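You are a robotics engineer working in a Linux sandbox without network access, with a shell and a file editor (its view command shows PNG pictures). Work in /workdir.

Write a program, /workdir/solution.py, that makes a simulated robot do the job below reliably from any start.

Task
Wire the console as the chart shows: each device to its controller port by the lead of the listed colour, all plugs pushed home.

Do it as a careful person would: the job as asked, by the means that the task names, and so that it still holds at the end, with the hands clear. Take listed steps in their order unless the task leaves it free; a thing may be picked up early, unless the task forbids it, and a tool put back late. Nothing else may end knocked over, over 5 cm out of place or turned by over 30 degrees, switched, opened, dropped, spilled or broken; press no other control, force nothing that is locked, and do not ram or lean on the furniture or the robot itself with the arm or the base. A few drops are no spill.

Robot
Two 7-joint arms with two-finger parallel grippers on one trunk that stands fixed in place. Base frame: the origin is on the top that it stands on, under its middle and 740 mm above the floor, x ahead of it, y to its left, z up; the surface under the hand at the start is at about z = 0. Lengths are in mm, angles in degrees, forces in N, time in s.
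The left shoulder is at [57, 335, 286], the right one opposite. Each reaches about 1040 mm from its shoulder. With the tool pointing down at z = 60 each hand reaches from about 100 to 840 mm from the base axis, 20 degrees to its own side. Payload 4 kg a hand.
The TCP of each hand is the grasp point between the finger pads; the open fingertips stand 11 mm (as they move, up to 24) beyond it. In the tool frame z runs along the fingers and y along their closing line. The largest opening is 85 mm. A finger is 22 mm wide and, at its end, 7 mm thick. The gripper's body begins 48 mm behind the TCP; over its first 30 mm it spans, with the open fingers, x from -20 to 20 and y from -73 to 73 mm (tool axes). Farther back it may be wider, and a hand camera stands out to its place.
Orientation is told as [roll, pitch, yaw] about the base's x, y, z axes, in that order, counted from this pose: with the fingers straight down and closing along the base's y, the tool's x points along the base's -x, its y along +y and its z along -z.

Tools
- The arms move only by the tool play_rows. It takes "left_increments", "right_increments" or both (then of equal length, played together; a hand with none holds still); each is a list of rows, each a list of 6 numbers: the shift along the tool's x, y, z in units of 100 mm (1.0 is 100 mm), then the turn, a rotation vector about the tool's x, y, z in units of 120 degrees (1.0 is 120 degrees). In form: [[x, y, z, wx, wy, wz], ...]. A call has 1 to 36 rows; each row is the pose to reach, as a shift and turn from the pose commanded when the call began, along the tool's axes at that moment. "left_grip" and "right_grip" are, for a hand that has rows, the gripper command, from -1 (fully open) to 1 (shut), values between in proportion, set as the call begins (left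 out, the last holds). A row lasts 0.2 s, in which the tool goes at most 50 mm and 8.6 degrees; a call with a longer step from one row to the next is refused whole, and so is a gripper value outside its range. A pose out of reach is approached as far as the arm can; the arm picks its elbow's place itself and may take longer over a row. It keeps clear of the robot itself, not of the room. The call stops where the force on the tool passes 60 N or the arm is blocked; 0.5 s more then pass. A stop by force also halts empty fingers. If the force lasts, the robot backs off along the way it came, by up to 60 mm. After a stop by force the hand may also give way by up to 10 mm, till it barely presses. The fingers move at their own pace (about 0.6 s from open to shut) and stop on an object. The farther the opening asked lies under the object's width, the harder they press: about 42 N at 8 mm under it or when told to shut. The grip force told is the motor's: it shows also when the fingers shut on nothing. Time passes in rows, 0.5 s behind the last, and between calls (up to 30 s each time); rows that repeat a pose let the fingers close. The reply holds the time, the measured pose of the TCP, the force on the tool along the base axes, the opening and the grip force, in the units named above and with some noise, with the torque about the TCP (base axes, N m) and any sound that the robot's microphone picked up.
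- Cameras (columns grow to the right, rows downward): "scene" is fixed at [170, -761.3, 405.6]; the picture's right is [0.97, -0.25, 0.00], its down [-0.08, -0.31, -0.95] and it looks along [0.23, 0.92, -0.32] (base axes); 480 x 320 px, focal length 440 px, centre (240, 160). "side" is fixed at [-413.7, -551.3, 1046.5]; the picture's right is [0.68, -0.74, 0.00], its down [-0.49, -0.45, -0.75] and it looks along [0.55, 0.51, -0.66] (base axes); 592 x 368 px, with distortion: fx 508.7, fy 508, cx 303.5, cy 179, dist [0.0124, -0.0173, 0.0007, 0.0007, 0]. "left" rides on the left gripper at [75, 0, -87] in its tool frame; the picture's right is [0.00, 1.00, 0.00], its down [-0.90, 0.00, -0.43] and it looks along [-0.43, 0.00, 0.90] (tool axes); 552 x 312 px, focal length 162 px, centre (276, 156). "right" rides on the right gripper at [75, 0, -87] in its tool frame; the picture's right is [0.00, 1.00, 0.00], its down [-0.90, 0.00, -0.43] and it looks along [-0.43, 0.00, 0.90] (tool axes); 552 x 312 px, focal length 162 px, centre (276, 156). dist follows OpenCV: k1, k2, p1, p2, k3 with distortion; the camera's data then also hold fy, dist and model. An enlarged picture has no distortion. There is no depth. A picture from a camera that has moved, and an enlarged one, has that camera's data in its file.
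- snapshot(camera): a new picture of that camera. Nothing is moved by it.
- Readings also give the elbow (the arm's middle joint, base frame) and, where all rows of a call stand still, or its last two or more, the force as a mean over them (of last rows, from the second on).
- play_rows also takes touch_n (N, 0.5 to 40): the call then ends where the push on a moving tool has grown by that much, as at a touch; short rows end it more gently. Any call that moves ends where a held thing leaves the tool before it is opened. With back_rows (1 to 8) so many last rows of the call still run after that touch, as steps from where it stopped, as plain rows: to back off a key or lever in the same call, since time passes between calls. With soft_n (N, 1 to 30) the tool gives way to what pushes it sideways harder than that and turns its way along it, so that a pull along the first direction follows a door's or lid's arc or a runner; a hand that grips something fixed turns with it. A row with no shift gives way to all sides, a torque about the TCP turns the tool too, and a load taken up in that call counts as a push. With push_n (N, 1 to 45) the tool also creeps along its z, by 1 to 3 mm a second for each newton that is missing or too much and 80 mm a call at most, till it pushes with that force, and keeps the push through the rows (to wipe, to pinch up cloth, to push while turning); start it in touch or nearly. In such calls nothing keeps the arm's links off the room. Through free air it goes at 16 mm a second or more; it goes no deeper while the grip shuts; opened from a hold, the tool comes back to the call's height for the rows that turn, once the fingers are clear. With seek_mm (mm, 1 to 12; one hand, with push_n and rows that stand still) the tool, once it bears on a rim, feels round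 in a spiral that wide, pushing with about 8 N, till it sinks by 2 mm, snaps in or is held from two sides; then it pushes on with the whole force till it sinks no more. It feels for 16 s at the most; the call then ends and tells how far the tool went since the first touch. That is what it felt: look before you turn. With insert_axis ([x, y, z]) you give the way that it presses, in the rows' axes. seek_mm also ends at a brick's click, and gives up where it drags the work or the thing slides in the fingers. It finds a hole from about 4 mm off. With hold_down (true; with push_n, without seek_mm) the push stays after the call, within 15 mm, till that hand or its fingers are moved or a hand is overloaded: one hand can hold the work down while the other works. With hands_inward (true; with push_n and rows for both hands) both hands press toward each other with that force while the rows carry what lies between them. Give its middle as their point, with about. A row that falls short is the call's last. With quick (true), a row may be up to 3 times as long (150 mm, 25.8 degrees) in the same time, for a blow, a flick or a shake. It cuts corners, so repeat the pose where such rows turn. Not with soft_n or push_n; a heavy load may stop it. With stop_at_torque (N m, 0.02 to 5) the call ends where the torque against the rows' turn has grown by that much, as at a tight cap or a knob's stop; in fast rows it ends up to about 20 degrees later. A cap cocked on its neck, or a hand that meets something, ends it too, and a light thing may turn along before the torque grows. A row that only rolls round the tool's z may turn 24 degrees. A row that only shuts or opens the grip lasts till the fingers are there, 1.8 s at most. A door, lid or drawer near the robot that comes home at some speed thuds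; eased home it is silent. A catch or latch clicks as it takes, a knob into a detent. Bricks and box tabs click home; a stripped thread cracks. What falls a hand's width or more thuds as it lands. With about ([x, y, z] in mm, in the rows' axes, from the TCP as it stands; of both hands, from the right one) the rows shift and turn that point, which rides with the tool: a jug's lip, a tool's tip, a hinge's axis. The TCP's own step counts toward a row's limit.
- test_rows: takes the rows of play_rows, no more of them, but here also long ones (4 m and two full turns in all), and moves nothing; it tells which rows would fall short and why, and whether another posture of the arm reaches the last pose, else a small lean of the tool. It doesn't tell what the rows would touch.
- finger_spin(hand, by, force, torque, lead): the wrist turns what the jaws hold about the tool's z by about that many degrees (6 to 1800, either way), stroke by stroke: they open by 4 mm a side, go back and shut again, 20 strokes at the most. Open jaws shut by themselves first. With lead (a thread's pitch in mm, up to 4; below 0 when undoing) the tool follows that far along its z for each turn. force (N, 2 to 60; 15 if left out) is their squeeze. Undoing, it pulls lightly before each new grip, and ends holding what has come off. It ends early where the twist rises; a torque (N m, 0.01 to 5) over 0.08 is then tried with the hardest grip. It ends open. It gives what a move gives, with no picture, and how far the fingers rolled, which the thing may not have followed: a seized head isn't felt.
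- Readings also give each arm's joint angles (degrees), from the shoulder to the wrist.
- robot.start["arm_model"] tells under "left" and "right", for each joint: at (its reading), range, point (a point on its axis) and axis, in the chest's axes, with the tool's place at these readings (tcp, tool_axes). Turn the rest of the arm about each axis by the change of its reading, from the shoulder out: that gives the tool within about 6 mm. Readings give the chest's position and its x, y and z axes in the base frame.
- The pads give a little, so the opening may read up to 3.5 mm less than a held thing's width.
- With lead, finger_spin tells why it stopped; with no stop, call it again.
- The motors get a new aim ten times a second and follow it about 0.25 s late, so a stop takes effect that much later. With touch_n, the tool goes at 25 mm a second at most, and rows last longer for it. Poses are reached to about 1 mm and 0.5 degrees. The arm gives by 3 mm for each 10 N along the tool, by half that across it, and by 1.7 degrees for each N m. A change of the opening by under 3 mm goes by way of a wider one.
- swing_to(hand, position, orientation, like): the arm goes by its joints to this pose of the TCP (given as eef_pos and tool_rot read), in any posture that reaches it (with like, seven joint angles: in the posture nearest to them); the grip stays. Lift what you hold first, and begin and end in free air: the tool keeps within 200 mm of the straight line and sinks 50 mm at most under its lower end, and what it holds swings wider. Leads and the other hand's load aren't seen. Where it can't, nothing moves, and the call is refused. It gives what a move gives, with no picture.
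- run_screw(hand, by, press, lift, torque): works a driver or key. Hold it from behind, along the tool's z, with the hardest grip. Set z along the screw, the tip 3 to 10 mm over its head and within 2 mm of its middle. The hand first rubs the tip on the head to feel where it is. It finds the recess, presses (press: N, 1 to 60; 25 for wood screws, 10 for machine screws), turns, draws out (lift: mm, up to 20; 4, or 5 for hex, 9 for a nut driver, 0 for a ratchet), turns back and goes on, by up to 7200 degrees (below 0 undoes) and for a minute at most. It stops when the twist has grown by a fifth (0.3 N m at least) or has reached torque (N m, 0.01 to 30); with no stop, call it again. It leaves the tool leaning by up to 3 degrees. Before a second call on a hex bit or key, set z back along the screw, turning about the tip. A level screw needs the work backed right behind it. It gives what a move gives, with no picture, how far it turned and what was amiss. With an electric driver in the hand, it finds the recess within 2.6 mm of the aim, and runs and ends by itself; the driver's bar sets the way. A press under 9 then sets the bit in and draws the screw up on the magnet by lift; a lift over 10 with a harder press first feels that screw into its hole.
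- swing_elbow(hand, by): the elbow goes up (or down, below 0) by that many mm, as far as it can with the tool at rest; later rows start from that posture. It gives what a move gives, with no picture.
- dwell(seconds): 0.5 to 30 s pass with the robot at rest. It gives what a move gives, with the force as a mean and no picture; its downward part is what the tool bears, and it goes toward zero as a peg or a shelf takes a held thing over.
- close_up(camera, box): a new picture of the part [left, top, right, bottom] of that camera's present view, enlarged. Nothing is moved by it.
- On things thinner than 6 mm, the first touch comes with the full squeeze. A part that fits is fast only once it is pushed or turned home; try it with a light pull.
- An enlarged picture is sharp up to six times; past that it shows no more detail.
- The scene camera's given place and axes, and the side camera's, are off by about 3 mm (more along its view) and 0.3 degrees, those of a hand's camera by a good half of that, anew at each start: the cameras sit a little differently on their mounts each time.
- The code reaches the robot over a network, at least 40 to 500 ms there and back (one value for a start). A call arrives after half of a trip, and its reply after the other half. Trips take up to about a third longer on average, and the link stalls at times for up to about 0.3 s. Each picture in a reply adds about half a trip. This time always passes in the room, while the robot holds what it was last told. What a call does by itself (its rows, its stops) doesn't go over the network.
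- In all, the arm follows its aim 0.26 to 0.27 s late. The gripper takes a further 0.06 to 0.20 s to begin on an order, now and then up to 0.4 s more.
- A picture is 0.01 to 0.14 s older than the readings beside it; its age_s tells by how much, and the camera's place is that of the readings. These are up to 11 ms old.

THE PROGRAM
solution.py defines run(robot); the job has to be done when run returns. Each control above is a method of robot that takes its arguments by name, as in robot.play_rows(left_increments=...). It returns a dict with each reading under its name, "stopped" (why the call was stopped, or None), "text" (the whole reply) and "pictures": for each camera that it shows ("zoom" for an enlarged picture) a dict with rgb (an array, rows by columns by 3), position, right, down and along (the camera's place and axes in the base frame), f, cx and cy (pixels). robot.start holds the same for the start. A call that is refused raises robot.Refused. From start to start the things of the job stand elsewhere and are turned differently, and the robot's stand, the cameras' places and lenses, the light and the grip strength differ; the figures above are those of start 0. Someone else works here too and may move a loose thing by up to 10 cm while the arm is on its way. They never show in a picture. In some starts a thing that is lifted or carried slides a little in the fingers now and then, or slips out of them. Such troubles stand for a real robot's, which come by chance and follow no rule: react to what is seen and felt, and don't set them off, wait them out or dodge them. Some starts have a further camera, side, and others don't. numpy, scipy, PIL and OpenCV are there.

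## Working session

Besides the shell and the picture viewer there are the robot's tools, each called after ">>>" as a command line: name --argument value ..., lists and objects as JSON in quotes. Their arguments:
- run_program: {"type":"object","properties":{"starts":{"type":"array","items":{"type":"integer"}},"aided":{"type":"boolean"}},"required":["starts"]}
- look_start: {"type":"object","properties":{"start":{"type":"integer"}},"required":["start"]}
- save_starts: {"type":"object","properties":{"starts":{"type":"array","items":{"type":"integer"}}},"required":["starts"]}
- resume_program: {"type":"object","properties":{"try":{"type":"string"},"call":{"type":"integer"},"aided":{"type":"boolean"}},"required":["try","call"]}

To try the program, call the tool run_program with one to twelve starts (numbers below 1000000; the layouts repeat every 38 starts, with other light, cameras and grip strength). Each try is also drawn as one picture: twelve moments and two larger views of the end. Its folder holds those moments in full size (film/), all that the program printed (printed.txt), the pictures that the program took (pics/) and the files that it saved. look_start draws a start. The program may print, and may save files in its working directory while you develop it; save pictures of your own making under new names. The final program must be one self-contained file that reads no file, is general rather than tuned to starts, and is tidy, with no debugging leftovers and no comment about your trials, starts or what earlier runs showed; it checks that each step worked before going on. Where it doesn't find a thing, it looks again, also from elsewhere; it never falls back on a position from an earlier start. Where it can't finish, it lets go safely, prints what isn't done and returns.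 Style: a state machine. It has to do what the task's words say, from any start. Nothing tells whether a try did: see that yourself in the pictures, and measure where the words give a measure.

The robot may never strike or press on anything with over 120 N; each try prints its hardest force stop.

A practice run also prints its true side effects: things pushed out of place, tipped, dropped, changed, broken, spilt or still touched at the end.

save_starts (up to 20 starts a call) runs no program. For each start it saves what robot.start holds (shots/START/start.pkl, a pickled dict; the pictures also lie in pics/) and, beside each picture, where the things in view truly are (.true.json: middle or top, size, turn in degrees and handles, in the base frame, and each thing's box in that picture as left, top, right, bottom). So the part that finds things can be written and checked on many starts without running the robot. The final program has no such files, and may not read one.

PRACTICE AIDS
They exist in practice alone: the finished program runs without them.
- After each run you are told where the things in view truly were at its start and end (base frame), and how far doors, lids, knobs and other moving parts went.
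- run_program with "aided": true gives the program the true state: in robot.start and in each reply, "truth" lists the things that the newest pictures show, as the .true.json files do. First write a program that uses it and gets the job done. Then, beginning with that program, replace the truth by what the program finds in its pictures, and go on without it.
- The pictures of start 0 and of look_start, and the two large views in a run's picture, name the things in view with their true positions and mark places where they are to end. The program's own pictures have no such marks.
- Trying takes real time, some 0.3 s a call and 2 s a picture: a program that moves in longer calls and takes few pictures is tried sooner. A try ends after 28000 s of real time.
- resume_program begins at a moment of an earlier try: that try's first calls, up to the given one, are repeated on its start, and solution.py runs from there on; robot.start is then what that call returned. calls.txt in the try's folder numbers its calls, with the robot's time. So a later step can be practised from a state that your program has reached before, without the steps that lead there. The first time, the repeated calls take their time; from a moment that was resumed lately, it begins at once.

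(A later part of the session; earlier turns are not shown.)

View /workdir/view/a.png

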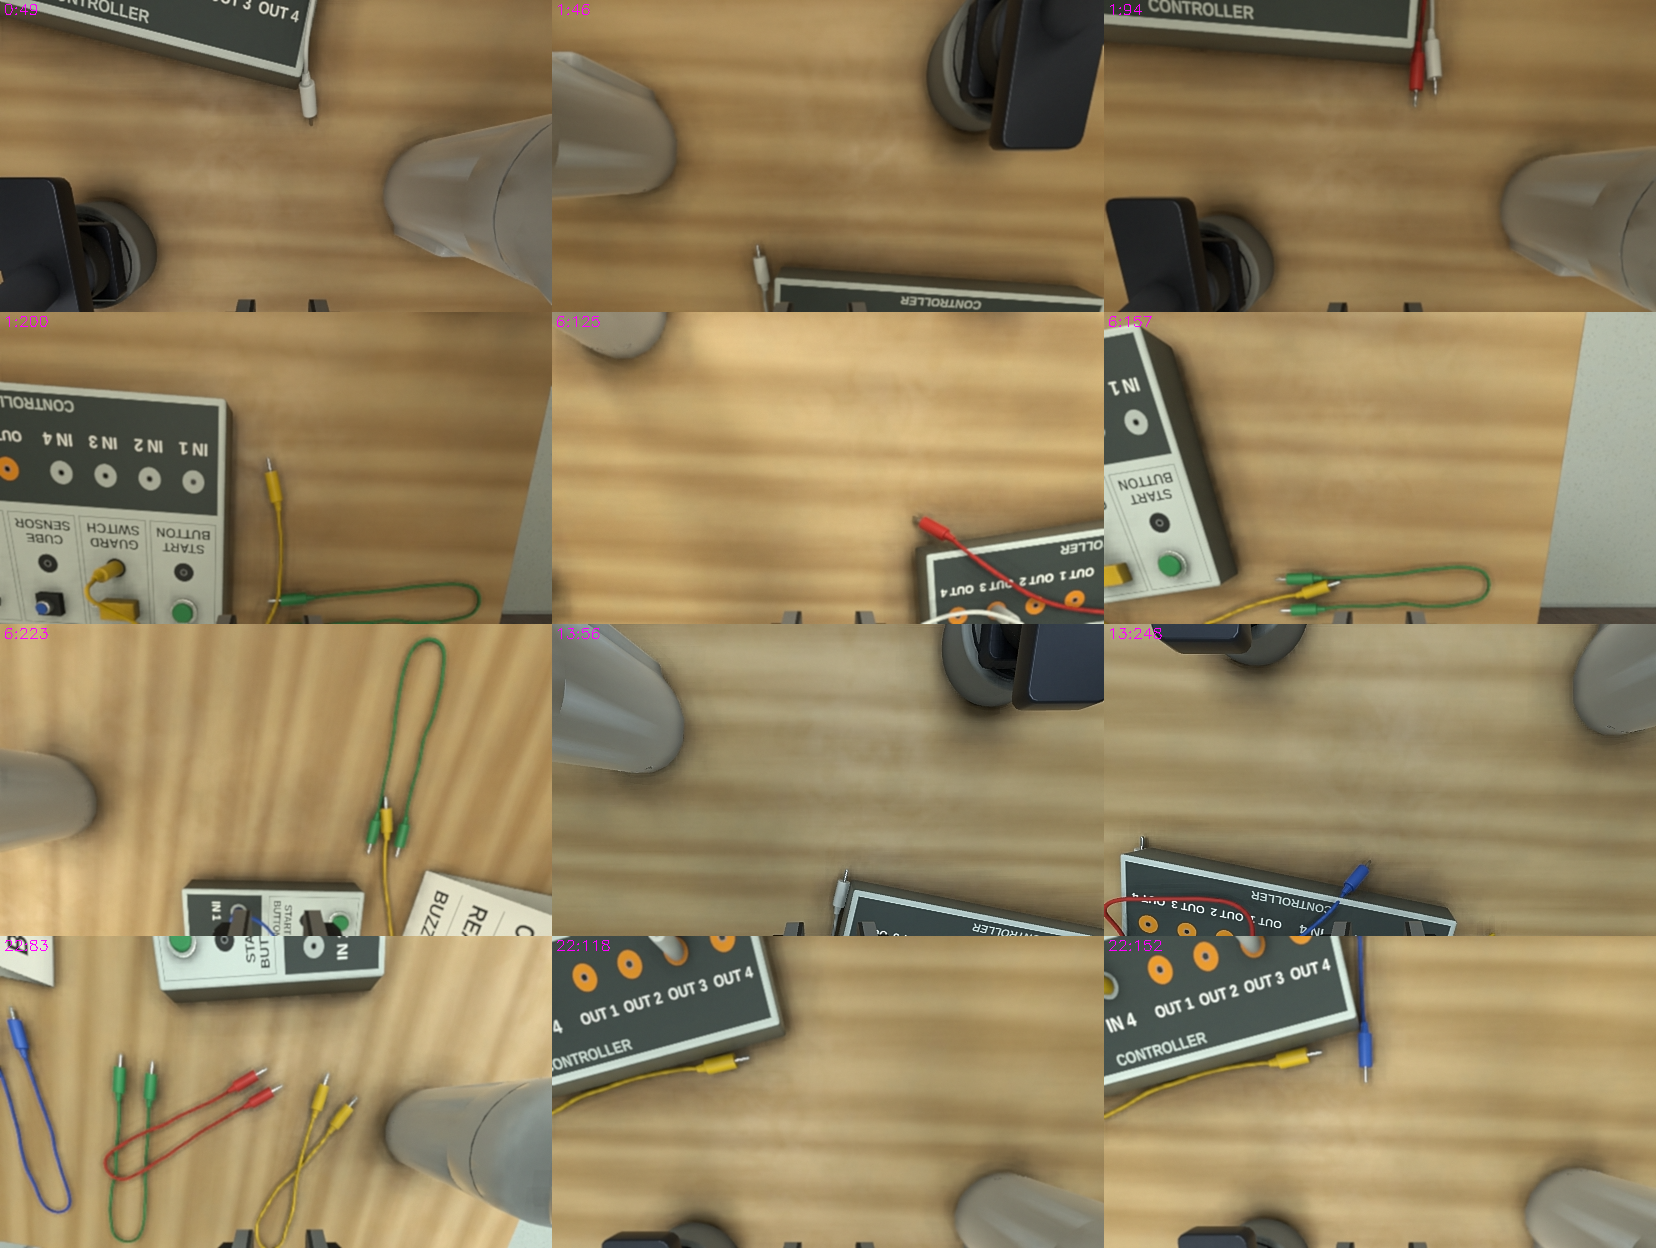

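```bash
cd /workdir; wc -l dev/src/*.py; ls; ls dev
```

```text
  353 dev/src/a_core.py
  184 dev/src/b_motion.py
  105 dev/src/c_view.py
   94 dev/src/d_console.py
  102 dev/src/e_chart.py
   90 dev/src/f_plugs.py
   26 dev/src/f_table.py
  233 dev/src/g_plan.py
  358 dev/src/h_job.py
 1545 total
dev
pics
runs
shots
solution.py
start0
view
at.py
base.py
brief.sh
build.sh
exp1.py
exp2.py
feas.py
gather.py
kin.py
lib.py
meas.py
meas2.py
meas3.py
meas4.py
meas5.py
mont.py
pick.py
replay.py
showlog.py
showpics.py
sol.py
src
src_v1
t_cal.py
t_ch.py
t_col.py
t_con.py
t_ins.py
t_map.py
t_pl.py
t_pl2.py
t_plan.py
t_r.py
t_r2.py
t_tab.py
t_touch.py
t_x.py
wrap.py
```

```bash
cd /workdir; cat dev/src/a_core.py dev/src/b_motion.py
```

```text
"""Wires the console as its chart shows.

The left hand does the work and the looking; the right arm is parked out of its way. A plug is
taken at a slant from behind, so that a quarter turn of the hand stands it over its socket with the
pin in full view of the hand camera. A plug that can't be taken like that is first laid down anew.
Lengths are in mm and angles in degrees, in the base frame unless a name says otherwise.
"""
import copy
import itertools
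import re
import warnings
from dataclasses import dataclass
from functools import cached_property

import cv2
import numpy as np
from scipy.optimize import least_squares, linear_sum_assignment, minimize
from scipy.spatial.transform import Rotation

warnings.filterwarnings("ignore", "Gimbal lock")

UP = np.array([0.0, 0.0, 1.0])
TOOL_DOWN = np.diag([-1.0, 1.0, -1.0])

# The console, in its own frame: x along the rows, y from the ports to the devices.
DECK = 45.4
CONSOLE_HALF = np.array([160.0, 105.0])
RING = 9.0
PORTS = {f"{kind} {n + 1}": (first + 37.0 * n, -40.0)
         for kind, first in (("IN", -133.5), ("OUT", 22.5)) for n in range(4)}
DEVICES = {name: (62.0 * (n - 2), 40.0) for n, name in
           enumerate(("START BUTTON", "GUARD SWITCH", "CUBE SENSOR", "READY LAMP", "BUZZER"))}
SOCKETS = {**PORTS, **DEVICES}

# The chart, in its own frame: x to the right along its foot, y toward its back.
CARD_HALF, CARD_HEIGHT, CARD_LEAN, STAND_DEPTH = 210.0, 302.0, np.radians(29.0), 193.0
CARD_ROWS = 209.5 - 44.7 * np.arange(5)
SWATCH = (-23.0, 108.0)

# A plug, along its axis from its middle toward the pin.
TIP, FACE, REAR, TAIL, RADIUS = 25.5, 11.5, -16.5, -25.5, 6.5
CORD = 390.0
COLOURS = ("red", "yellow", "green", "blue", "white")

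# The hand, in the tool frame.
FINGERTIP, PAD_HALF = 24.0, 11.0
CAMERA_AT = np.array([75.0, 0.0, -87.0])
CAMERA_AXES = np.array([[0, 1, 0], [-0.9031, 0, -0.4294], [-0.4294, 0, 0.9031]]).T
OPEN, AJAR = 26.0, 20.0


class Setback(Exception):
    """A step didn't work; the job goes on from a new look."""


# ---------------------------------------------------------------- geometry

def unit(v):
    v = np.asarray(v, float)
    return v / np.maximum(np.linalg.norm(v, axis=-1, keepdims=True), 1e-9)


def heading(azimuth, pitch=0.0):
    a, p = np.broadcast_arrays(np.radians(azimuth), np.radians(pitch))
    return np.stack([np.cos(a) * np.cos(p), np.sin(a) * np.cos(p), np.sin(p)], -1)


def azimuth_of(v):
    return np.degrees(np.arctan2(v[..., 1], v[..., 0]))


def angle_between(a, b):
    return np.degrees(np.arccos(np.clip((unit(a) * unit(b)).sum(-1), -1, 1)))


def frame(x, z):
    """Axes with this z and an x as near as may be to the given one."""
    z = unit(z)
    x = unit(x - z * (x * z).sum(-1, keepdims=True))
    x, z = np.broadcast_arrays(x, z)
    return np.stack([x, np.cross(z, x), z], -1)


def grid(*axes):
    return np.stack(np.meshgrid(*axes, indexing="ij"), -1).reshape(-1, len(axes)).astype(float)


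def ramp(x, low, high):
    return np.clip((x - low) / (high - low), 0, 1)


def box_distance(points, low, high):
    out = np.maximum(low - points, points - high)
    return np.linalg.norm(np.maximum(out, 0), axis=-1) + np.minimum(out.max(-1), 0)


def segment_distance(points, a, b):
    along = b - a
    t = ((points - a) * along).sum(-1, keepdims=True) / (along * along).sum(-1, keepdims=True)
    return np.linalg.norm(points - a - np.clip(t, 0, 1) * along, axis=-1)


@dataclass
class Place:
    """Where a thing stands on the table."""
    x: float
    y: float
    yaw: float

    @property
    def axes(self):
        return frame(heading(self.yaw), UP)

    def to_base(self, points):
        return np.asarray(points, float) @ self.axes.T + [self.x, self.y, 0]

    def to_own(self, points):
        return (np.asarray(points, float) - [self.x, self.y, 0]) @ self.axes


@dataclass(eq=False)
class Plug:
    """A plug's middle and the way its pin points."""
    middle: np.ndarray
    axis: np.ndarray

    def at(self, along):
        return self.middle + np.multiply.outer(along, self.axis)

    def __getitem__(self, index):
        return Plug(self.middle[index], self.axis[index])

    def turned(self, angle):
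        return Plug(self.middle, heading(azimuth_of(self.axis) + angle))

    def to_base(self, position, axes):
        return Plug(position + axes @ self.middle, axes @ self.axis)

    def to_tool(self, position, axes):
        return Plug((self.middle - position) @ axes, self.axis @ axes)

    def balls(self):
        along = np.array([22.0, 16.0, 6.0, -2.5, -11.0, -21.0])
        return np.c_[self.at(along), [2.5, 2.5, RADIUS, RADIUS, RADIUS, 3.5]]


# ---------------------------------------------------------------- the arm and what is in its way

class Arm:
    """Kinematics of a seven-joint arm, for many postures at once."""

    def __init__(self, start, hand):
        model = start["arm_model"][hand]
        chest, turn = np.array(start["chest position"]), np.array(start["chest axes"]).T
        points = np.vstack([model["point"], model["tcp"]]) @ turn.T + chest
        axes = unit(np.array(model["axis"]) @ turn.T)
        tool = turn @ np.array(model["tool_axes"]).T
        for j, angle in enumerate(model["at"]):
            back = Rotation.from_rotvec(-angle * axes[j], degrees=True).as_matrix()
            points[j + 1:] = points[j] + (points[j + 1:] - points[j]) @ back.T
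            axes[j + 1:] = axes[j + 1:] @ back.T
            tool = back @ tool
        self.points, self.axes, self.tool = points, axes, Rotation.from_matrix(tool).as_matrix()
        self.low, self.high = np.array(model["range"]).T
        self.signs = np.round(axes[np.arange(7), [2, 1, 2, 1, 2, 1, 2]])
        self.shoulder = np.array([points[0, 0], points[0, 1], points[1, 2]])
        self.upper, self.fore, self.hand = np.diff(points[[1, 3, 5, 7], 2])
        self.crosses = np.cross(axes[:, None], np.eye(3)).transpose(0, 2, 1)

    def forward(self, q):
        """TCP, tool axes, joint points and joint axes of each posture."""
        q = np.radians(np.atleast_2d(q))
        turn = np.broadcast_to(np.eye(3), (len(q), 3, 3))
        point = np.broadcast_to(self.points[0], (len(q), 3))
        points, axes = [], []
        for j, cross in enumerate(self.crosses):
            points.append(point)
            axes.append(turn @ self.axes[j])
            angle = q[:, j, None, None]
            turn = turn @ (np.eye(3) + np.sin(angle) * cross + (1 - np.cos(angle)) * (cross @ cross))
            point = point + turn @ (self.points[j + 1] - self.points[j])
        return point, turn @ self.tool, np.stack(points, 1), np.stack(axes, 1)

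    def margin(self, q):
        return np.minimum(q - self.low, self.high - q).min(-1)

    def refine(self, q, position, axes=None, steps=3):
        """The postures nearest to q that reach the pose, or the position alone."""
        q = np.array(np.atleast_2d(q), float)
        for _ in range(steps):
            tcp, tool, points, joint_axes = self.forward(q)
            error = (position - tcp) / 300
            jacobian = np.cross(joint_axes, tcp[:, None] - points) / 300
            ease = np.ones(q.shape + (1,))
            if axes is None:
                ease = ramp(np.minimum(q - self.low, self.high - q), 4, 40)[..., None]
            else:
                turn = Rotation.from_matrix(axes @ tool.transpose(0, 2, 1)).as_rotvec()
                error = np.hstack([error, turn])
                jacobian = np.concatenate([jacobian, joint_axes], 2)
            normal = jacobian.transpose(0, 2, 1) @ (ease * jacobian) + 1e-4 * np.eye(error.shape[1])
            q += np.degrees(((ease * jacobian) @ np.linalg.solve(normal, error[..., None]))[..., 0]).clip(-40, 40)
            if axes is None:
                q = q.clip(self.low + 8, self.high - 8)
        return q

    def slack(self, position, axes):
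        """How far within its reach the wrist is at each pose."""
        span = np.linalg.norm(position - axes[..., 2] * self.hand - self.shoulder, axis=-1)
        return np.minimum(span - 255, self.upper + self.fore - 12 - span)

    def postures(self, position, axes):
        """Postures that reach a pose, over the elbow's places and both ways to bend the wrist."""
        if self.slack(position, axes) < 0:
            return np.zeros((0, 7))
        reach = position - axes[:, 2] * self.hand - self.shoulder
        span = np.linalg.norm(reach)
        line = frame(UP, reach)
        ahead = (self.upper ** 2 - self.fore ** 2 + span ** 2) / (2 * span)
        swivel = heading(np.arange(-100, 101, 10)) * np.sqrt(self.upper ** 2 - ahead ** 2)
        elbow = (swivel + ahead * UP) @ line.T
        hinge = np.cross(elbow, reach - elbow)
        upper, fore = (frame(np.cross(hinge, link), link) for link in (elbow, reach - elbow))
        shoulder = Rotation.from_matrix(upper).as_euler("ZYZ", degrees=True)
        wrist = Rotation.from_matrix(fore.transpose(0, 2, 1) @ axes @ self.tool.T).as_euler("ZYZ", degrees=True)
        bend = angle_between(elbow, reach - elbow)[:, None]
        q = np.vstack([np.hstack([shoulder, bend, way]) for way in (wrist, wrist * [1, -1, 1] + [180, 0, 180])])
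        q = (q * self.signs + 180) % 360 - 180
        q = q[self.margin(q) > 0]
        if len(q):
            q = self.refine(q, position, axes)
            q = q[(np.linalg.norm(self.forward(q)[0] - position, axis=1) < 1) & (self.margin(q) > 5)]
        return q


def hand_boxes(width):
    """The half of the hand at y > 0 as boxes (low corner, high corner); the fingers come first."""
    y = width / 2
    return np.array([
        [[-PAD_HALF, y, -14], [PAD_HALF, y + 7, FINGERTIP]],
        [[-PAD_HALF, y + 7, -14], [PAD_HALF, y + 13.5, 17]],
        [[-14, y, -35], [14, y + 36, -14]],
        [[-18, y, -50], [18, y + 48, -35]],
        [[-20, 0, -100], [20, 68, -50]],
        [[-55, 0, -125], [-32, 20, -82]],
        [[64, 0, -121], [96, 15, -88]],
        [[37, 0, -170], [78, 47, -135]],
        [[-38, 0, -200], [38, 38, -100]]], float)


def hand_points(width, boxes=slice(None)):
    corners = np.array([c for box in hand_boxes(width)[boxes] for c in itertools.product(*box.T)])
    return np.unique(np.vstack([corners, corners * [1, -1, 1]]), axis=0)


class Room:
    """What the left arm has to keep clear of."""
    MAST = [((0, 0, 0), (0, 0, 60), 58), ((-100, 0, 100), (55, 0, 100), 35),
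            ((-10, 0, 100), (-125, 0, 620), 30), ((-125, 0, 620), (-125, 0, 1200), 35)]

    def __init__(self):
        self.console = self.chart = self.wall = None
        self.posts = [(np.array(a, float), np.array(b, float), r) for a, b, r in self.MAST]
        self.standing = {}
        self.lying = []

    def socket(self, name):
        return self.console.to_base([*SOCKETS[name], DECK])

    def seated(self, name):
        return Plug(self.socket(name) + FACE * UP, -UP)

    def on_console(self, points, rim=0.0):
        return (np.abs(self.console.to_own(points)[..., :2]) < CONSOLE_HALF + rim).all(-1)

    def ground(self, points):
        return np.where(self.on_console(points), DECK, 0.0)

    def to_ground(self, points):
        """Distance to the table and the console's case."""
        gap = points[..., 2]
        if self.console:
            case = box_distance(self.console.to_own(points), np.r_[-CONSOLE_HALF, -50], np.r_[CONSOLE_HALF, DECK])
            gap = np.minimum(gap, case)
        return gap

    def to_things(self, points):
        """Distance to the chart and the robot's own posts."""
        gap = np.min([segment_distance(points, a, b) - r for a, b, r in self.posts], 0)
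        if not self.chart:
            return np.minimum(gap, points[..., 2] - CARD_HEIGHT)
        x, y, z = np.moveaxis(self.chart.to_own(points), -1, 0)
        sides = np.stack([np.abs(x) - CARD_HALF, np.maximum.reduce([
            z * np.sin(CARD_LEAN) - (y + 3) * np.cos(CARD_LEAN), z - CARD_HEIGHT * np.cos(CARD_LEAN), y - STAND_DEPTH])], -1)
        return np.minimum(gap, np.linalg.norm(np.maximum(sides, 0), axis=-1) + np.minimum(sides.max(-1), 0))

    def to_furniture(self, points):
        """Distance to those things and to the wall behind the chart."""
        gap = self.to_things(points)
        return np.minimum(gap, -self.wall.to_own(points)[..., 1]) if self.wall else gap

    def fixed_balls(self):
        """The devices and the standing plugs, as rows of centre and radius."""
        if not self.console:
            return np.zeros((0, 4))
        tops = np.array([[x + dx, 82 + dy, DECK + 8] for x, _ in DEVICES.values() for dx, dy in grid((-9, 9), (-6, 6))])
        devices = np.c_[self.console.to_base(tops), np.full(len(tops), 10.0)]
        return np.vstack([devices] + [self.seated(name).balls() for name in self.standing])

    def balls(self):
        return np.vstack([self.fixed_balls()] + [plug.balls() - [0, 0, 0, 2] for plug in self.lying])

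    def arches(self):
        """Where the cords rise from the standing plugs."""
        return np.array([[*self.socket(name) + 50 * UP, 30] for name in self.standing]).reshape(-1, 4)


def hand_to_balls(positions, axes, width, balls):
    """For each pose, the hand's least distance to the balls."""
    if not len(balls):
        return np.full(len(positions), 1000.0)
    local = (balls[:, :3] - positions[:, None]) @ axes
    local[..., 1] = np.abs(local[..., 1])
    boxes = hand_boxes(width)
    return (box_distance(local[:, :, None], boxes[:, 0], boxes[:, 1]).min(2) - balls[:, 3]).min(1)


def placed(points, positions, axes):
    return positions[:, None] + points @ axes.transpose(0, 2, 1)


def hand_fits(room, positions, axes, width):
    """Clearance of the hand at work: the fingertips may come within 1 mm of the ground."""
    tips, rest = (placed(hand_points(width, part), positions, axes) for part in (slice(2), slice(2, None)))
    edges = placed(grid((-PAD_HALF, PAD_HALF), (-width / 2 - 7, 0, width / 2 + 7), (-7, 0, 8, 16)), positions, axes)
    gap = np.minimum.reduce([room.to_ground(rest).min(1) - 5, room.to_furniture(rest).min(1) - 12,
                             room.to_furniture(tips).min(1) - 5, room.to_ground(edges).min(1) + 4,
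                             hand_to_balls(positions, axes, width, room.balls())])
    return np.where(room.to_ground(tips).min(1) > 0.8, gap, -1.0)


def links_gap(room, arm, q):
    """Clearance of the arm's links from the room, and of its hand from the arm itself."""
    tcp, _, joints, _ = arm.forward(q)
    elbow, wrist = joints[:, 3, None], joints[:, 5, None]
    share = np.linspace(0, 1, 6)[:, None]
    upper = elbow + share[:3] * (arm.shoulder - elbow)
    lower = np.concatenate([elbow + share * (wrist - elbow), wrist + 0.55 * share * (tcp[:, None] - wrist)], 1)
    links = np.concatenate([upper, lower], 1)
    hand = wrist + share * (tcp[:, None] - wrist)
    to_balls = np.linalg.norm(links[:, :, None] - room.balls()[:, :3], axis=-1).min((1, 2), initial=1000)
    return np.minimum.reduce([room.to_furniture(links).min(1) - 50, room.to_ground(links).min(1) - 52, to_balls - 55,
                              segment_distance(hand, arm.shoulder, elbow).min(1) - 125])


# ---------------------------------------------------------------- moving

@dataclass
class Load:
    """A plug in the hand (tool frame), and the point that its cord is tied to, if any."""
    plug: Plug
    anchor: np.ndarray = None


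class Hand:
    """One arm: its readings, its straight moves and its swings between postures."""

    def __init__(self, robot, side, room):
        self.robot, self.side, self.room = robot, side, room
        self.arm = Arm(robot.start, side)
        self.reply = robot.start
        self.aim = self.pose
        self.load = None
        self.dice = np.random.default_rng(0)

    def reading(self, name):
        return np.array(self.reply[f"{self.side}_{name}"], float)

    @property
    def pose(self):
        turn = Rotation.from_euler("xyz", self.reading("tool_rot"), degrees=True)
        return self.reading("eef_pos"), turn.as_matrix() @ TOOL_DOWN

    @property
    def joints(self):
        return self.reading("joint angles")

    @property
    def width(self):
        return float(self.reading("grip_width"))

    def heard(self, sound):
        return bool(re.search(rf"heard:.*{sound}", self.reply["text"]))

    def line(self, *goals, axes=None, width=None, step=40.0, **options):
        """Goes straight through the positions; tells whether it got to the last one."""
        origin, start_axes = self.aim
        axes = start_axes if axes is None else axes
        turn = Rotation.from_matrix(start_axes.T @ axes).as_rotvec(degrees=True)
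        path, last = [], origin
        for goal in goals:
            count = int(np.ceil(max(np.linalg.norm(goal - last) / step, np.linalg.norm(turn) / 8, 1)))
            path += list(np.linspace(last, goal, count + 1)[1:])
            last = goal
        turning = max(np.ceil(np.linalg.norm(turn) / 8), 1)
        rows = [[*((p - origin) @ start_axes / 100), *(turn / 120 * min((i + 1) / turning, 1))]
                for i, p in enumerate(path)]
        options[f"{self.side}_increments"] = np.array(rows).tolist()
        if width is not None:
            options[f"{self.side}_grip"] = 1 - 2 * width / 85
        try:
            self.reply = self.robot.play_rows(**options)
        except self.robot.Refused as refusal:
            raise Setback(f"a move was refused: {refusal}") from None
        arrived = not self.reply["stopped"] and np.linalg.norm(self.pose[0] - last) < 6
        self.aim = (np.array(last, float), axes) if arrived and "push_n" not in options else self.pose
        return arrived

    def grip(self, width):
        self.line(self.aim[0], width=width)

    def swing(self, q):
        position, axes = (x[0] for x in self.arm.forward(q)[:2])
        angles = Rotation.from_matrix(axes @ TOOL_DOWN).as_euler("xyz", degrees=True)
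        try:
            self.reply = self.robot.swing_to(hand=self.side, position=position.tolist(),
                                             orientation=angles.tolist(), like=q.tolist())
        except self.robot.Refused:
            return False
        arrived = not self.reply["stopped"] and np.linalg.norm(self.pose[0] - position) < 6
        self.aim = (position, axes) if arrived else self.pose
        if not arrived:
            raise Setback(f"a swing ended early: {self.reply['stopped']}")
        return True

    def gap(self, q):
        """Clearance of the whole arm, with what it holds, in each posture."""
        tcp, tool = self.arm.forward(q)[:2]
        points = hand_points(OPEN)
        if self.load:
            points = np.vstack([points, self.load.plug.at(TIP)])
        points = placed(points, tcp, tool)
        balls = np.vstack([self.room.balls(), self.room.arches()])
        return np.minimum.reduce([self.room.to_ground(points).min(1) - 10, self.room.to_furniture(points).min(1),
                                  hand_to_balls(tcp, tool, OPEN, balls), links_gap(self.room, self.arm, q)])

    def passable(self, vias):
        """Whether swings through these postures stay clear, near their straight lines and within the cord's reach."""
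        legs = [np.linspace(a, b, int(np.abs(b - a).max() / 4) + 3) for a, b in zip(vias, vias[1:])]
        if self.arm.margin(vias[1:]).min() < 4:
            return False
        tracks = [self.arm.forward(leg)[0] for leg in legs]
        for tcp in tracks:
            if (segment_distance(tcp, tcp[0], tcp[-1] + 1e-3).max() > (60 if self.load else 150)
                    or tcp[:, 2].min() < min(tcp[0, 2], tcp[-1, 2]) - 35):
                return False
        tcp = np.vstack(tracks)
        if self.load and self.load.anchor is not None:
            stretch = np.linalg.norm(tcp - self.load.anchor, axis=1)
            if stretch.max() > max(0.8 * CORD, stretch[0] + 5, stretch[-1] + 5):
                return False
        gap = self.gap(np.vstack(legs))
        near_ends = [gap[end] - 3 + 0.1 * np.linalg.norm(tcp - tcp[end], axis=1) for end in (0, -1)]
        return bool((gap >= np.minimum(np.minimum(*near_ends), 25)).all())

    def route(self, goal, stray):
        """The postures to swing through, the goal among them, or None. With stray, the ways tried vary by chance."""
        ends = self.arm.forward([self.joints, goal])[0]
        shapes = [(1, 0), (2, 0), (2, 50), (3, 30), (3, 90), (4, 60), (4, 160)]
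        for count, rise in [(3, 60), (4, 120), (5, 30), (6, 200)] if stray else shapes:
            vias = np.linspace(self.joints, goal, count + 1)
            if count > 1:
                chance = stray * self.dice.normal(size=10)
                track = np.linspace(*ends, count + 1)[1:-1] + rise * UP + 40 * chance[7:]
                vias[1:-1] = self.arm.refine(vias[1:-1] + 12 * chance[:7], track, steps=6)
            if self.passable(vias):
                return vias[1:]
        return None

    def travel(self, goals):
        """Goes to the first of the postures that there is a way to, and returns its index."""
        for stray in (0, 0.5, 1, 1, 1.5, 2):
            for index, goal in enumerate(goals):
                vias = self.route(goal, stray)
                if vias is not None and all(self.swing(q) for q in vias):
                    return index
        raise Setback("there is no free way for the arm")

    def strain(self, q):
        """How awkward each posture is, in the units of joint travel."""
        return (6 * np.maximum(22 - self.arm.margin(q), 0) + 4 * np.maximum(20 - np.abs(q[:, 5]), 0)
                + 0.8 * np.maximum(np.abs(q[:, 2]) - 35, 0)
                + 1.5 * np.maximum(70 - links_gap(self.room, self.arm, q), 0))

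    def stances(self, position, axes, shifts=()):
        """Postures at a pose from which straight moves by each of the shifts are free."""
        q = self.arm.postures(position, axes)
        if len(q):
            q = q[links_gap(self.room, self.arm, q) > 8]
        for shift in shifts:
            if len(q):
                there = self.arm.refine(q, position + shift, axes, steps=4)
                q = q[(self.arm.margin(there) > 6) & (links_gap(self.room, self.arm, there) > 3)
                      & (np.abs(there - q).max(1) < 45)
                      & (np.linalg.norm(self.arm.forward(there)[0] - position - shift, axis=1) < 1)]
        return q

    def stances_to_look(self, eye, points, across=None):
        """Postures, best first, that have the camera at the eye and the points in clear view.

        With across, those come first in which the picture's right points that way.
        """
        sight = unit(unit(points - eye).mean(0))
        found, costs = [np.zeros((0, 7))], [np.zeros(0)]
        for azimuth, dip in grid(np.arange(0, 360, 20), (-0.15, -0.4)):
            axes = frame(heading(azimuth) + 0.01 * UP, sight) @ frame(np.array([1.0, 0, 0]), np.array([dip, 0, 1])).T
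            hidden = 1 - in_clear_view((points - eye) @ axes @ CAMERA_AXES).mean()
            q = self.arm.postures(eye - axes @ CAMERA_AT, axes) if hidden < 0.5 else []
            if len(q):
                found.append(q)
                askew = 0 if across is None else angle_between(axes[:, 1], across)
                costs.append(1500 * hidden + 3 * askew + joint_travel(q, self.joints))
        q, cost = np.vstack(found), np.concatenate(costs)
        if not len(q):
            return q
        order = np.argsort(cost + self.strain(q))
        return q[order[self.gap(q)[order] > 20]]


def in_clear_view(local):
    """Whether points, in the camera's frame, are in its picture and not behind the fingers."""
    x, y = np.moveaxis(local[..., :2] / np.maximum(local[..., 2:], 1.0), -1, 0)
    return (np.abs(x) < 1.68) & (np.abs(y) < 0.94) & (y < 0.055 + 0.42 * np.maximum(np.abs(x) - 0.22, 0))


def joint_travel(a, b):
    return np.linalg.norm((a - b) * [1, 1, 0.7, 1, 0.8, 1, 0.8], axis=-1)
```

```bash
cd /workdir; cat dev/src/g_plan.py dev/src/f_table.py
```

```text
# ---------------------------------------------------------------- planning

PLUGGING_SLANTS = (35, 30, 42, 50)
CARRYING_SLANTS = (90, 70, 110, 50, 130, 35, 145)
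BITE, STANDOFF, DROP, LIFT, HOVER, BACK, HANG = 5.3, 70.0, 18.0, 75.0, 95.0, 45.0, 420.0
ANEW, HOPELESS = 300.0, 900.0


def grip_of(slant, flipped=False):
    """A plug in the tool frame, taken with the fingers at this angle to it and their tips just off the ground."""
    acute = np.radians(min(slant, 180 - slant))
    if slant in PLUGGING_SLANTS and not flipped:
        corner = FACE - 4.4 - 2 * PAD_HALF * np.sin(acute)
    else:
        corner = (FACE + REAR) / 2 - np.sign(90.1 - slant) * min(BITE * (np.tan(acute) - 1 / np.tan(acute)) / 2, PAD_HALF)
    sine, cosine = np.sin(np.radians(slant)), np.cos(np.radians(slant))
    axis, up = np.array([sine, 0, cosine]), np.array([cosine, 0, -sine])
    middle = np.array([-PAD_HALF * np.sign(90.1 - slant), 0, FINGERTIP]) + BITE * up - corner * axis
    mirror = [-1 if flipped else 1, 1, 1]
    return Plug(middle * mirror, axis * mirror)


def taking_pose(plug, grip):
    """The hand's pose that holds a lying plug by this grip; also for many plugs at once."""
    axes = frame(-UP, plug.axis) @ frame(UP, grip.axis).T
    return plug.middle - axes @ grip.middle, axes


def seated_pose(socket, grip, side):
    """The hand's pose that has the held plug home in the socket, with the camera on the given side."""
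    axes = frame(heading(side), -UP) @ frame(-UP, grip.axis).T
    return socket - axes @ grip.at(FACE), axes


def standoff(position, axes, distance=STANDOFF):
    """Where the hand waits before it takes a plug, which it sees from there just beyond the fingertips."""
    if axes[2, 0] > 0.3:
        return position - distance * axes @ unit([0.15, 0, 1]) + DROP * UP
    return position - distance * axes @ unit([0.45, 0, 1])


@dataclass
class Step:
    """A way for the hand to work: its pose and opening, its grip, and the posture to begin from."""
    position: np.ndarray
    axes: np.ndarray
    width: float
    grip: Plug
    posture: np.ndarray
    cost: float

    @property
    def plug(self):
        return self.grip.to_base(self.position, self.axes)


def best_of(steps, count=12):
    return sorted(steps, key=lambda step: step.cost)[:count]


class Planner:
    """Chooses how to take, carry, lay down and plug in."""

    def __init__(self, room, table, hand):
        self.room, self.table, self.hand = room, table, hand

    def steps(self, position, axes, width, grip, postures, cost):
        strains = self.hand.strain(postures) if len(postures) else []
        return [Step(position, axes, width, grip, q, cost + strain) for q, strain in zip(postures, strains)]

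    def from_here(self, steps, weight=1.0):
        """The best of the steps, counting the way to them."""
        for step in steps:
            step.cost += weight * joint_travel(step.posture, self.hand.joints)
        return best_of(steps)

    def brush(self, position, axes, width):
        """The cost of the hand's brushing the cords of standing plugs."""
        return 3 * max(-hand_to_balls(position[None], axes[None], width, self.room.arches())[0], 0)

    # ---- taking

    def room_to_take(self, plug, grip):
        """The opening with which the hand fits around a lying plug, and the clearance it has then."""
        position, axes = taking_pose(plug, grip)
        above = position + DROP * UP
        path = np.vstack([position + np.outer([0, 0.5, 2], DROP * UP), np.linspace(above, standoff(position, axes), 4)])
        room = copy.copy(self.room)
        room.lying = [other for other in room.lying if np.linalg.norm(other.middle - plug.middle) > 9]
        wide, narrow = (hand_fits(room, path, np.tile(axes, (len(path), 1, 1)), width).min() for width in (OPEN, AJAR))
        return (OPEN, wide) if wide > min(3, narrow - 1) else (AJAR, narrow - 1)

    def takings(self, plug, grip, view=None):
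        """The ways to take a lying plug by this grip."""
        position, axes = taking_pose(plug, grip)
        width, gap = self.room_to_take(plug, grip)
        if gap < 0:
            return []
        cost = 15 * max(4 - gap, 0) + self.brush(position, axes, width)
        if view:
            tips = grid(np.arange(-12, 5, 4), np.outer((-1, 1), (10, width / 2 + 2, width / 2 + 7)).ravel())
            feet = plug.middle + tips @ [plug.axis, axes[:, 1]] - 4.5 * UP
            cost += 1500 * clutter(view, self.room, feet).mean()
        for distance in (STANDOFF, 0.55 * STANDOFF):
            wait = standoff(position, axes, distance)
            q = self.hand.stances(wait, axes, [position - wait, position + LIFT * UP - wait])
            if len(q):
                return self.steps(position, axes, width, grip, q, cost + STANDOFF - distance)
        return []

    def direct(self, plugs, name, view, cord_way):
        """The best ways to take one of the plugs so that it can be plugged in."""
        steps = []
        for slant in PLUGGING_SLANTS:
            grip = grip_of(slant)
            takings = [step for plug in plugs for step in self.takings(plug, grip, view)]
            ends = self.pluggings(name, grip, cord_way) if takings else []
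            postures, costs = np.array([end.posture for end in ends]), np.array([end.cost for end in ends])
            for step in takings if ends else ():
                step.cost += (0.5 * joint_travel(step.posture, postures) + costs).min() + 5 * abs(slant - PLUGGING_SLANTS[0])
                steps.append(step)
            if min((step.cost for step in steps), default=np.inf) < 150:
                break
        return self.from_here(steps, 0.3)

    def aside(self, plugs, view):
        """The best ways to take one of the plugs only to lay it down elsewhere."""
        steps = []
        for plug, slant, flipped in itertools.product(plugs, CARRYING_SLANTS, (False, True)):
            for step in self.takings(plug, grip_of(slant, flipped), view):
                step.cost += 2 * abs(slant - 90)
                steps.append(step)
        return self.from_here(steps, 0.3)

    def trouble(self, plug):
        """What it would cost to take a plug that lay like this: ANEW if only to lay it down again."""
        for slant in (35, 50):
            steps = self.takings(plug, grip_of(slant))
            if steps:
                return min(best_of(steps)[0].cost + 5 * (slant - 35), ANEW - 50)
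        return ANEW if any(self.takings(plug, grip_of(90, flipped)) for flipped in (False, True)) else HOPELESS

    # ---- plugging in

    def room_to_plug(self, position, axes):
        path = position + np.vstack([np.outer([0, 15, 30, 50, HOVER], UP), np.outer([-20, -BACK], axes[:, 2])])
        return hand_fits(self.room, path, np.tile(axes, (len(path), 1, 1)), AJAR + 2).min()

    def pluggings(self, name, grip, cord_way):
        """The ways to bring a held plug home; its cord leaves on the side away from the camera."""
        steps, socket, balls = [], self.room.socket(name), self.room.fixed_balls()
        for side in np.arange(0, 360, 15) + self.room.console.yaw:
            position, axes = seated_pose(socket, grip, side)
            gap = self.room_to_plug(position, axes)
            if gap > 1:
                q = self.hand.stances(position + HOVER * UP, axes, [-HOVER * UP, -HOVER * UP - BACK * axes[:, 2]])
                sight = segment_distance(balls[:, :3], socket, position + 22 * UP + axes @ CAMERA_AT) - balls[:, 3]
                cost = (15 * max(4 - gap, 0) + self.brush(position, axes, AJAR) + 10 * np.clip(8 - sight.min(), 0, 8)
                        + 0.004 * angle_between(-heading(side), cord_way) ** 2)
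                steps += self.steps(position, axes, AJAR, grip, q, cost)
        return steps

    def passings(self, point, grip, goal):
        """Postures, best first, that have the held plug pin down with its cord hanging near the point."""
        poses = [seated_pose(point + 30 * heading(side), grip, side) for side in range(0, 360, 20)]
        q = np.vstack([self.hand.arm.postures(*pose) for pose in poses])
        if not len(q):
            return q
        order = np.argsort(np.hypot(joint_travel(q, self.hand.joints), joint_travel(q, goal)) + self.hand.strain(q))
        return q[order[self.hand.gap(q)[order] > 20]][:6]

    # ---- laying down

    def spots(self, colour, least):
        """Points of the table with this much room around them, and the room that each has."""
        points = self.room.console.to_base(grid(np.arange(-460, 421, 20), np.arange(-320, 321, 20), (RADIUS,)))
        free = np.minimum(self.table.room_at(points, colour), self.room.to_furniture(points + 70 * UP) - 45)
        keep = (free > least) & ~self.room.on_console(points, least)
        return points[keep], free[keep]

    def landing(self, colour, names, avoid):
        """Which socket the first plug of a lead goes to, and where the other one is to land on the way there."""
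        points, free = self.spots(colour, 10)
        retake, choices = grip_of(PLUGGING_SLANTS[0]), []
        for name in names:
            away = (points - self.room.socket(name)) * [1, 1, 0]
            plugs, reach = Plug(points, unit(away)), np.linalg.norm(away, axis=1)
            costs = 5 * np.maximum(75 - free, 0) + 1.5 * np.abs(reach - 0.63 * CORD) + nearness(points, avoid)
            costs[(reach > 0.74 * CORD) | (reach < 0.35 * CORD)] += HOPELESS
            costs[self.hand.arm.slack(points + HANG * UP, TOOL_DOWN) < 10] += HOPELESS
            order = np.argsort(costs)[:80]
            pose = taking_pose(plugs[order], retake)
            awkward = (self.hand.arm.slack(*pose) < 30) | (hand_fits(self.room, *pose, OPEN) < 3)
            for k in order[np.argsort(costs[order] + ANEW / 2 * awkward)[:8]]:
                troubles = [self.trouble(plugs[k].turned(angle)) for angle in (-35, 0, 35)]
                choices.append((costs[k] + np.mean(troubles), name, points[k]))
        if not choices:
            raise Setback("there is no room on the table for the lead")
        return min(choices, key=lambda choice: choice[0])[1:]

    def layings(self, colour, grip, anchor, origin, avoid):
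        """The best ways to lay the held plug on bare table so that it can be taken at a slant."""
        points, free = self.spots(colour, 18)
        azimuths = np.arange(0, 360, 20)
        plugs = Plug(points.repeat(len(azimuths), 0), np.tile(heading(azimuths), (len(points), 1)))
        costs = (6 * np.maximum(45 - free.repeat(len(azimuths)), 0) + 0.5 * angle_between(plugs.axis, origin.axis)
                 + 0.4 * np.linalg.norm(plugs.middle - origin.middle, axis=1) + nearness(plugs.middle, avoid))
        if anchor is not None:
            stretch = np.linalg.norm((plugs.at(TAIL - 35) - anchor)[:, :2], axis=1)
            costs += np.where(stretch < 0.75 * CORD, 4 * np.maximum(stretch - 0.58 * CORD, 0), np.inf)
        retake = grip_of(PLUGGING_SLANTS[0])
        for later, least in ((retake, 35), (grip, 15)):
            costs[self.hand.arm.slack(*taking_pose(plugs, later)) < least] = np.inf
        steps, places = [], 0
        for batch in np.array_split(np.argsort(costs)[:np.isfinite(costs).sum()], 30):
            for k in batch[hand_fits(self.room, *taking_pose(plugs[batch], retake), OPEN + 16) > 5] if len(batch) else ():
                ways = self.takings(plugs[k], grip)
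                trouble = max(self.trouble(plugs[k].turned(angle)) for angle in (-12, 12)) if ways else HOPELESS
                for step in ways if trouble < ANEW else ():
                    step.cost += costs[k] + trouble
                    steps.append(step)
                places += trouble < ANEW
                if places > 12:
                    return self.from_here(steps, 0.5)
        return self.from_here(steps, 0.5)


def nearness(points, places):
    """The cost of being near places where something has gone wrong before."""
    distances = np.linalg.norm(points[:, None, :2] - np.reshape(places, (-1, 3))[:, :2], axis=-1)
    return 250 * ramp(distances, 70, 20).sum(1)


class Table:
    """What the latest pictures showed of the table top."""
    CELL, CORNER, SIZE = 2.5, np.array([-100.0, -600.0]), (900, 1350)

    def __init__(self):
        self.points = sheet(*(low + np.arange(0, size, self.CELL) for low, size in zip(self.CORNER, self.SIZE)), 2.0)
        self.shares = {name: np.zeros(self.points.shape[:2], np.float32) for name in (*COLOURS, "wood")}

    def note(self, view, room):
        pixels = view.project(self.points)
        steep = np.linalg.norm(self.points - view.position, axis=-1) < 1.8 * view.position[2]
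        seen = view.sees(self.points) & steep & ~room.on_console(view.at_height(pixels, DECK), 5)
        for name, share in self.shares.items():
            share[seen] = lookup(view.colours[name], pixels[seen])

    def room_at(self, points, colour):
        """How far the table is bare around each point, but for the lead of this colour."""
        wood = self.shares["wood"]
        others = np.max([self.shares[name] for name in COLOURS if name not in (colour, "white")], 0)
        own = cv2.dilate(self.shares[colour], cv2.getStructuringElement(cv2.MORPH_ELLIPSE, (13, 13))) > 0.4
        own &= cv2.dilate(others, np.ones((3, 3))) < 0.2
        bare = (wood > 0.5) | (own & (cv2.GaussianBlur(wood, (0, 0), 10) > 0.55))
        distance = self.CELL * cv2.distanceTransform(bare.astype(np.uint8), cv2.DIST_L2, 5)
        return lookup(distance, (points[..., :2] - self.CORNER) / self.CELL)
```

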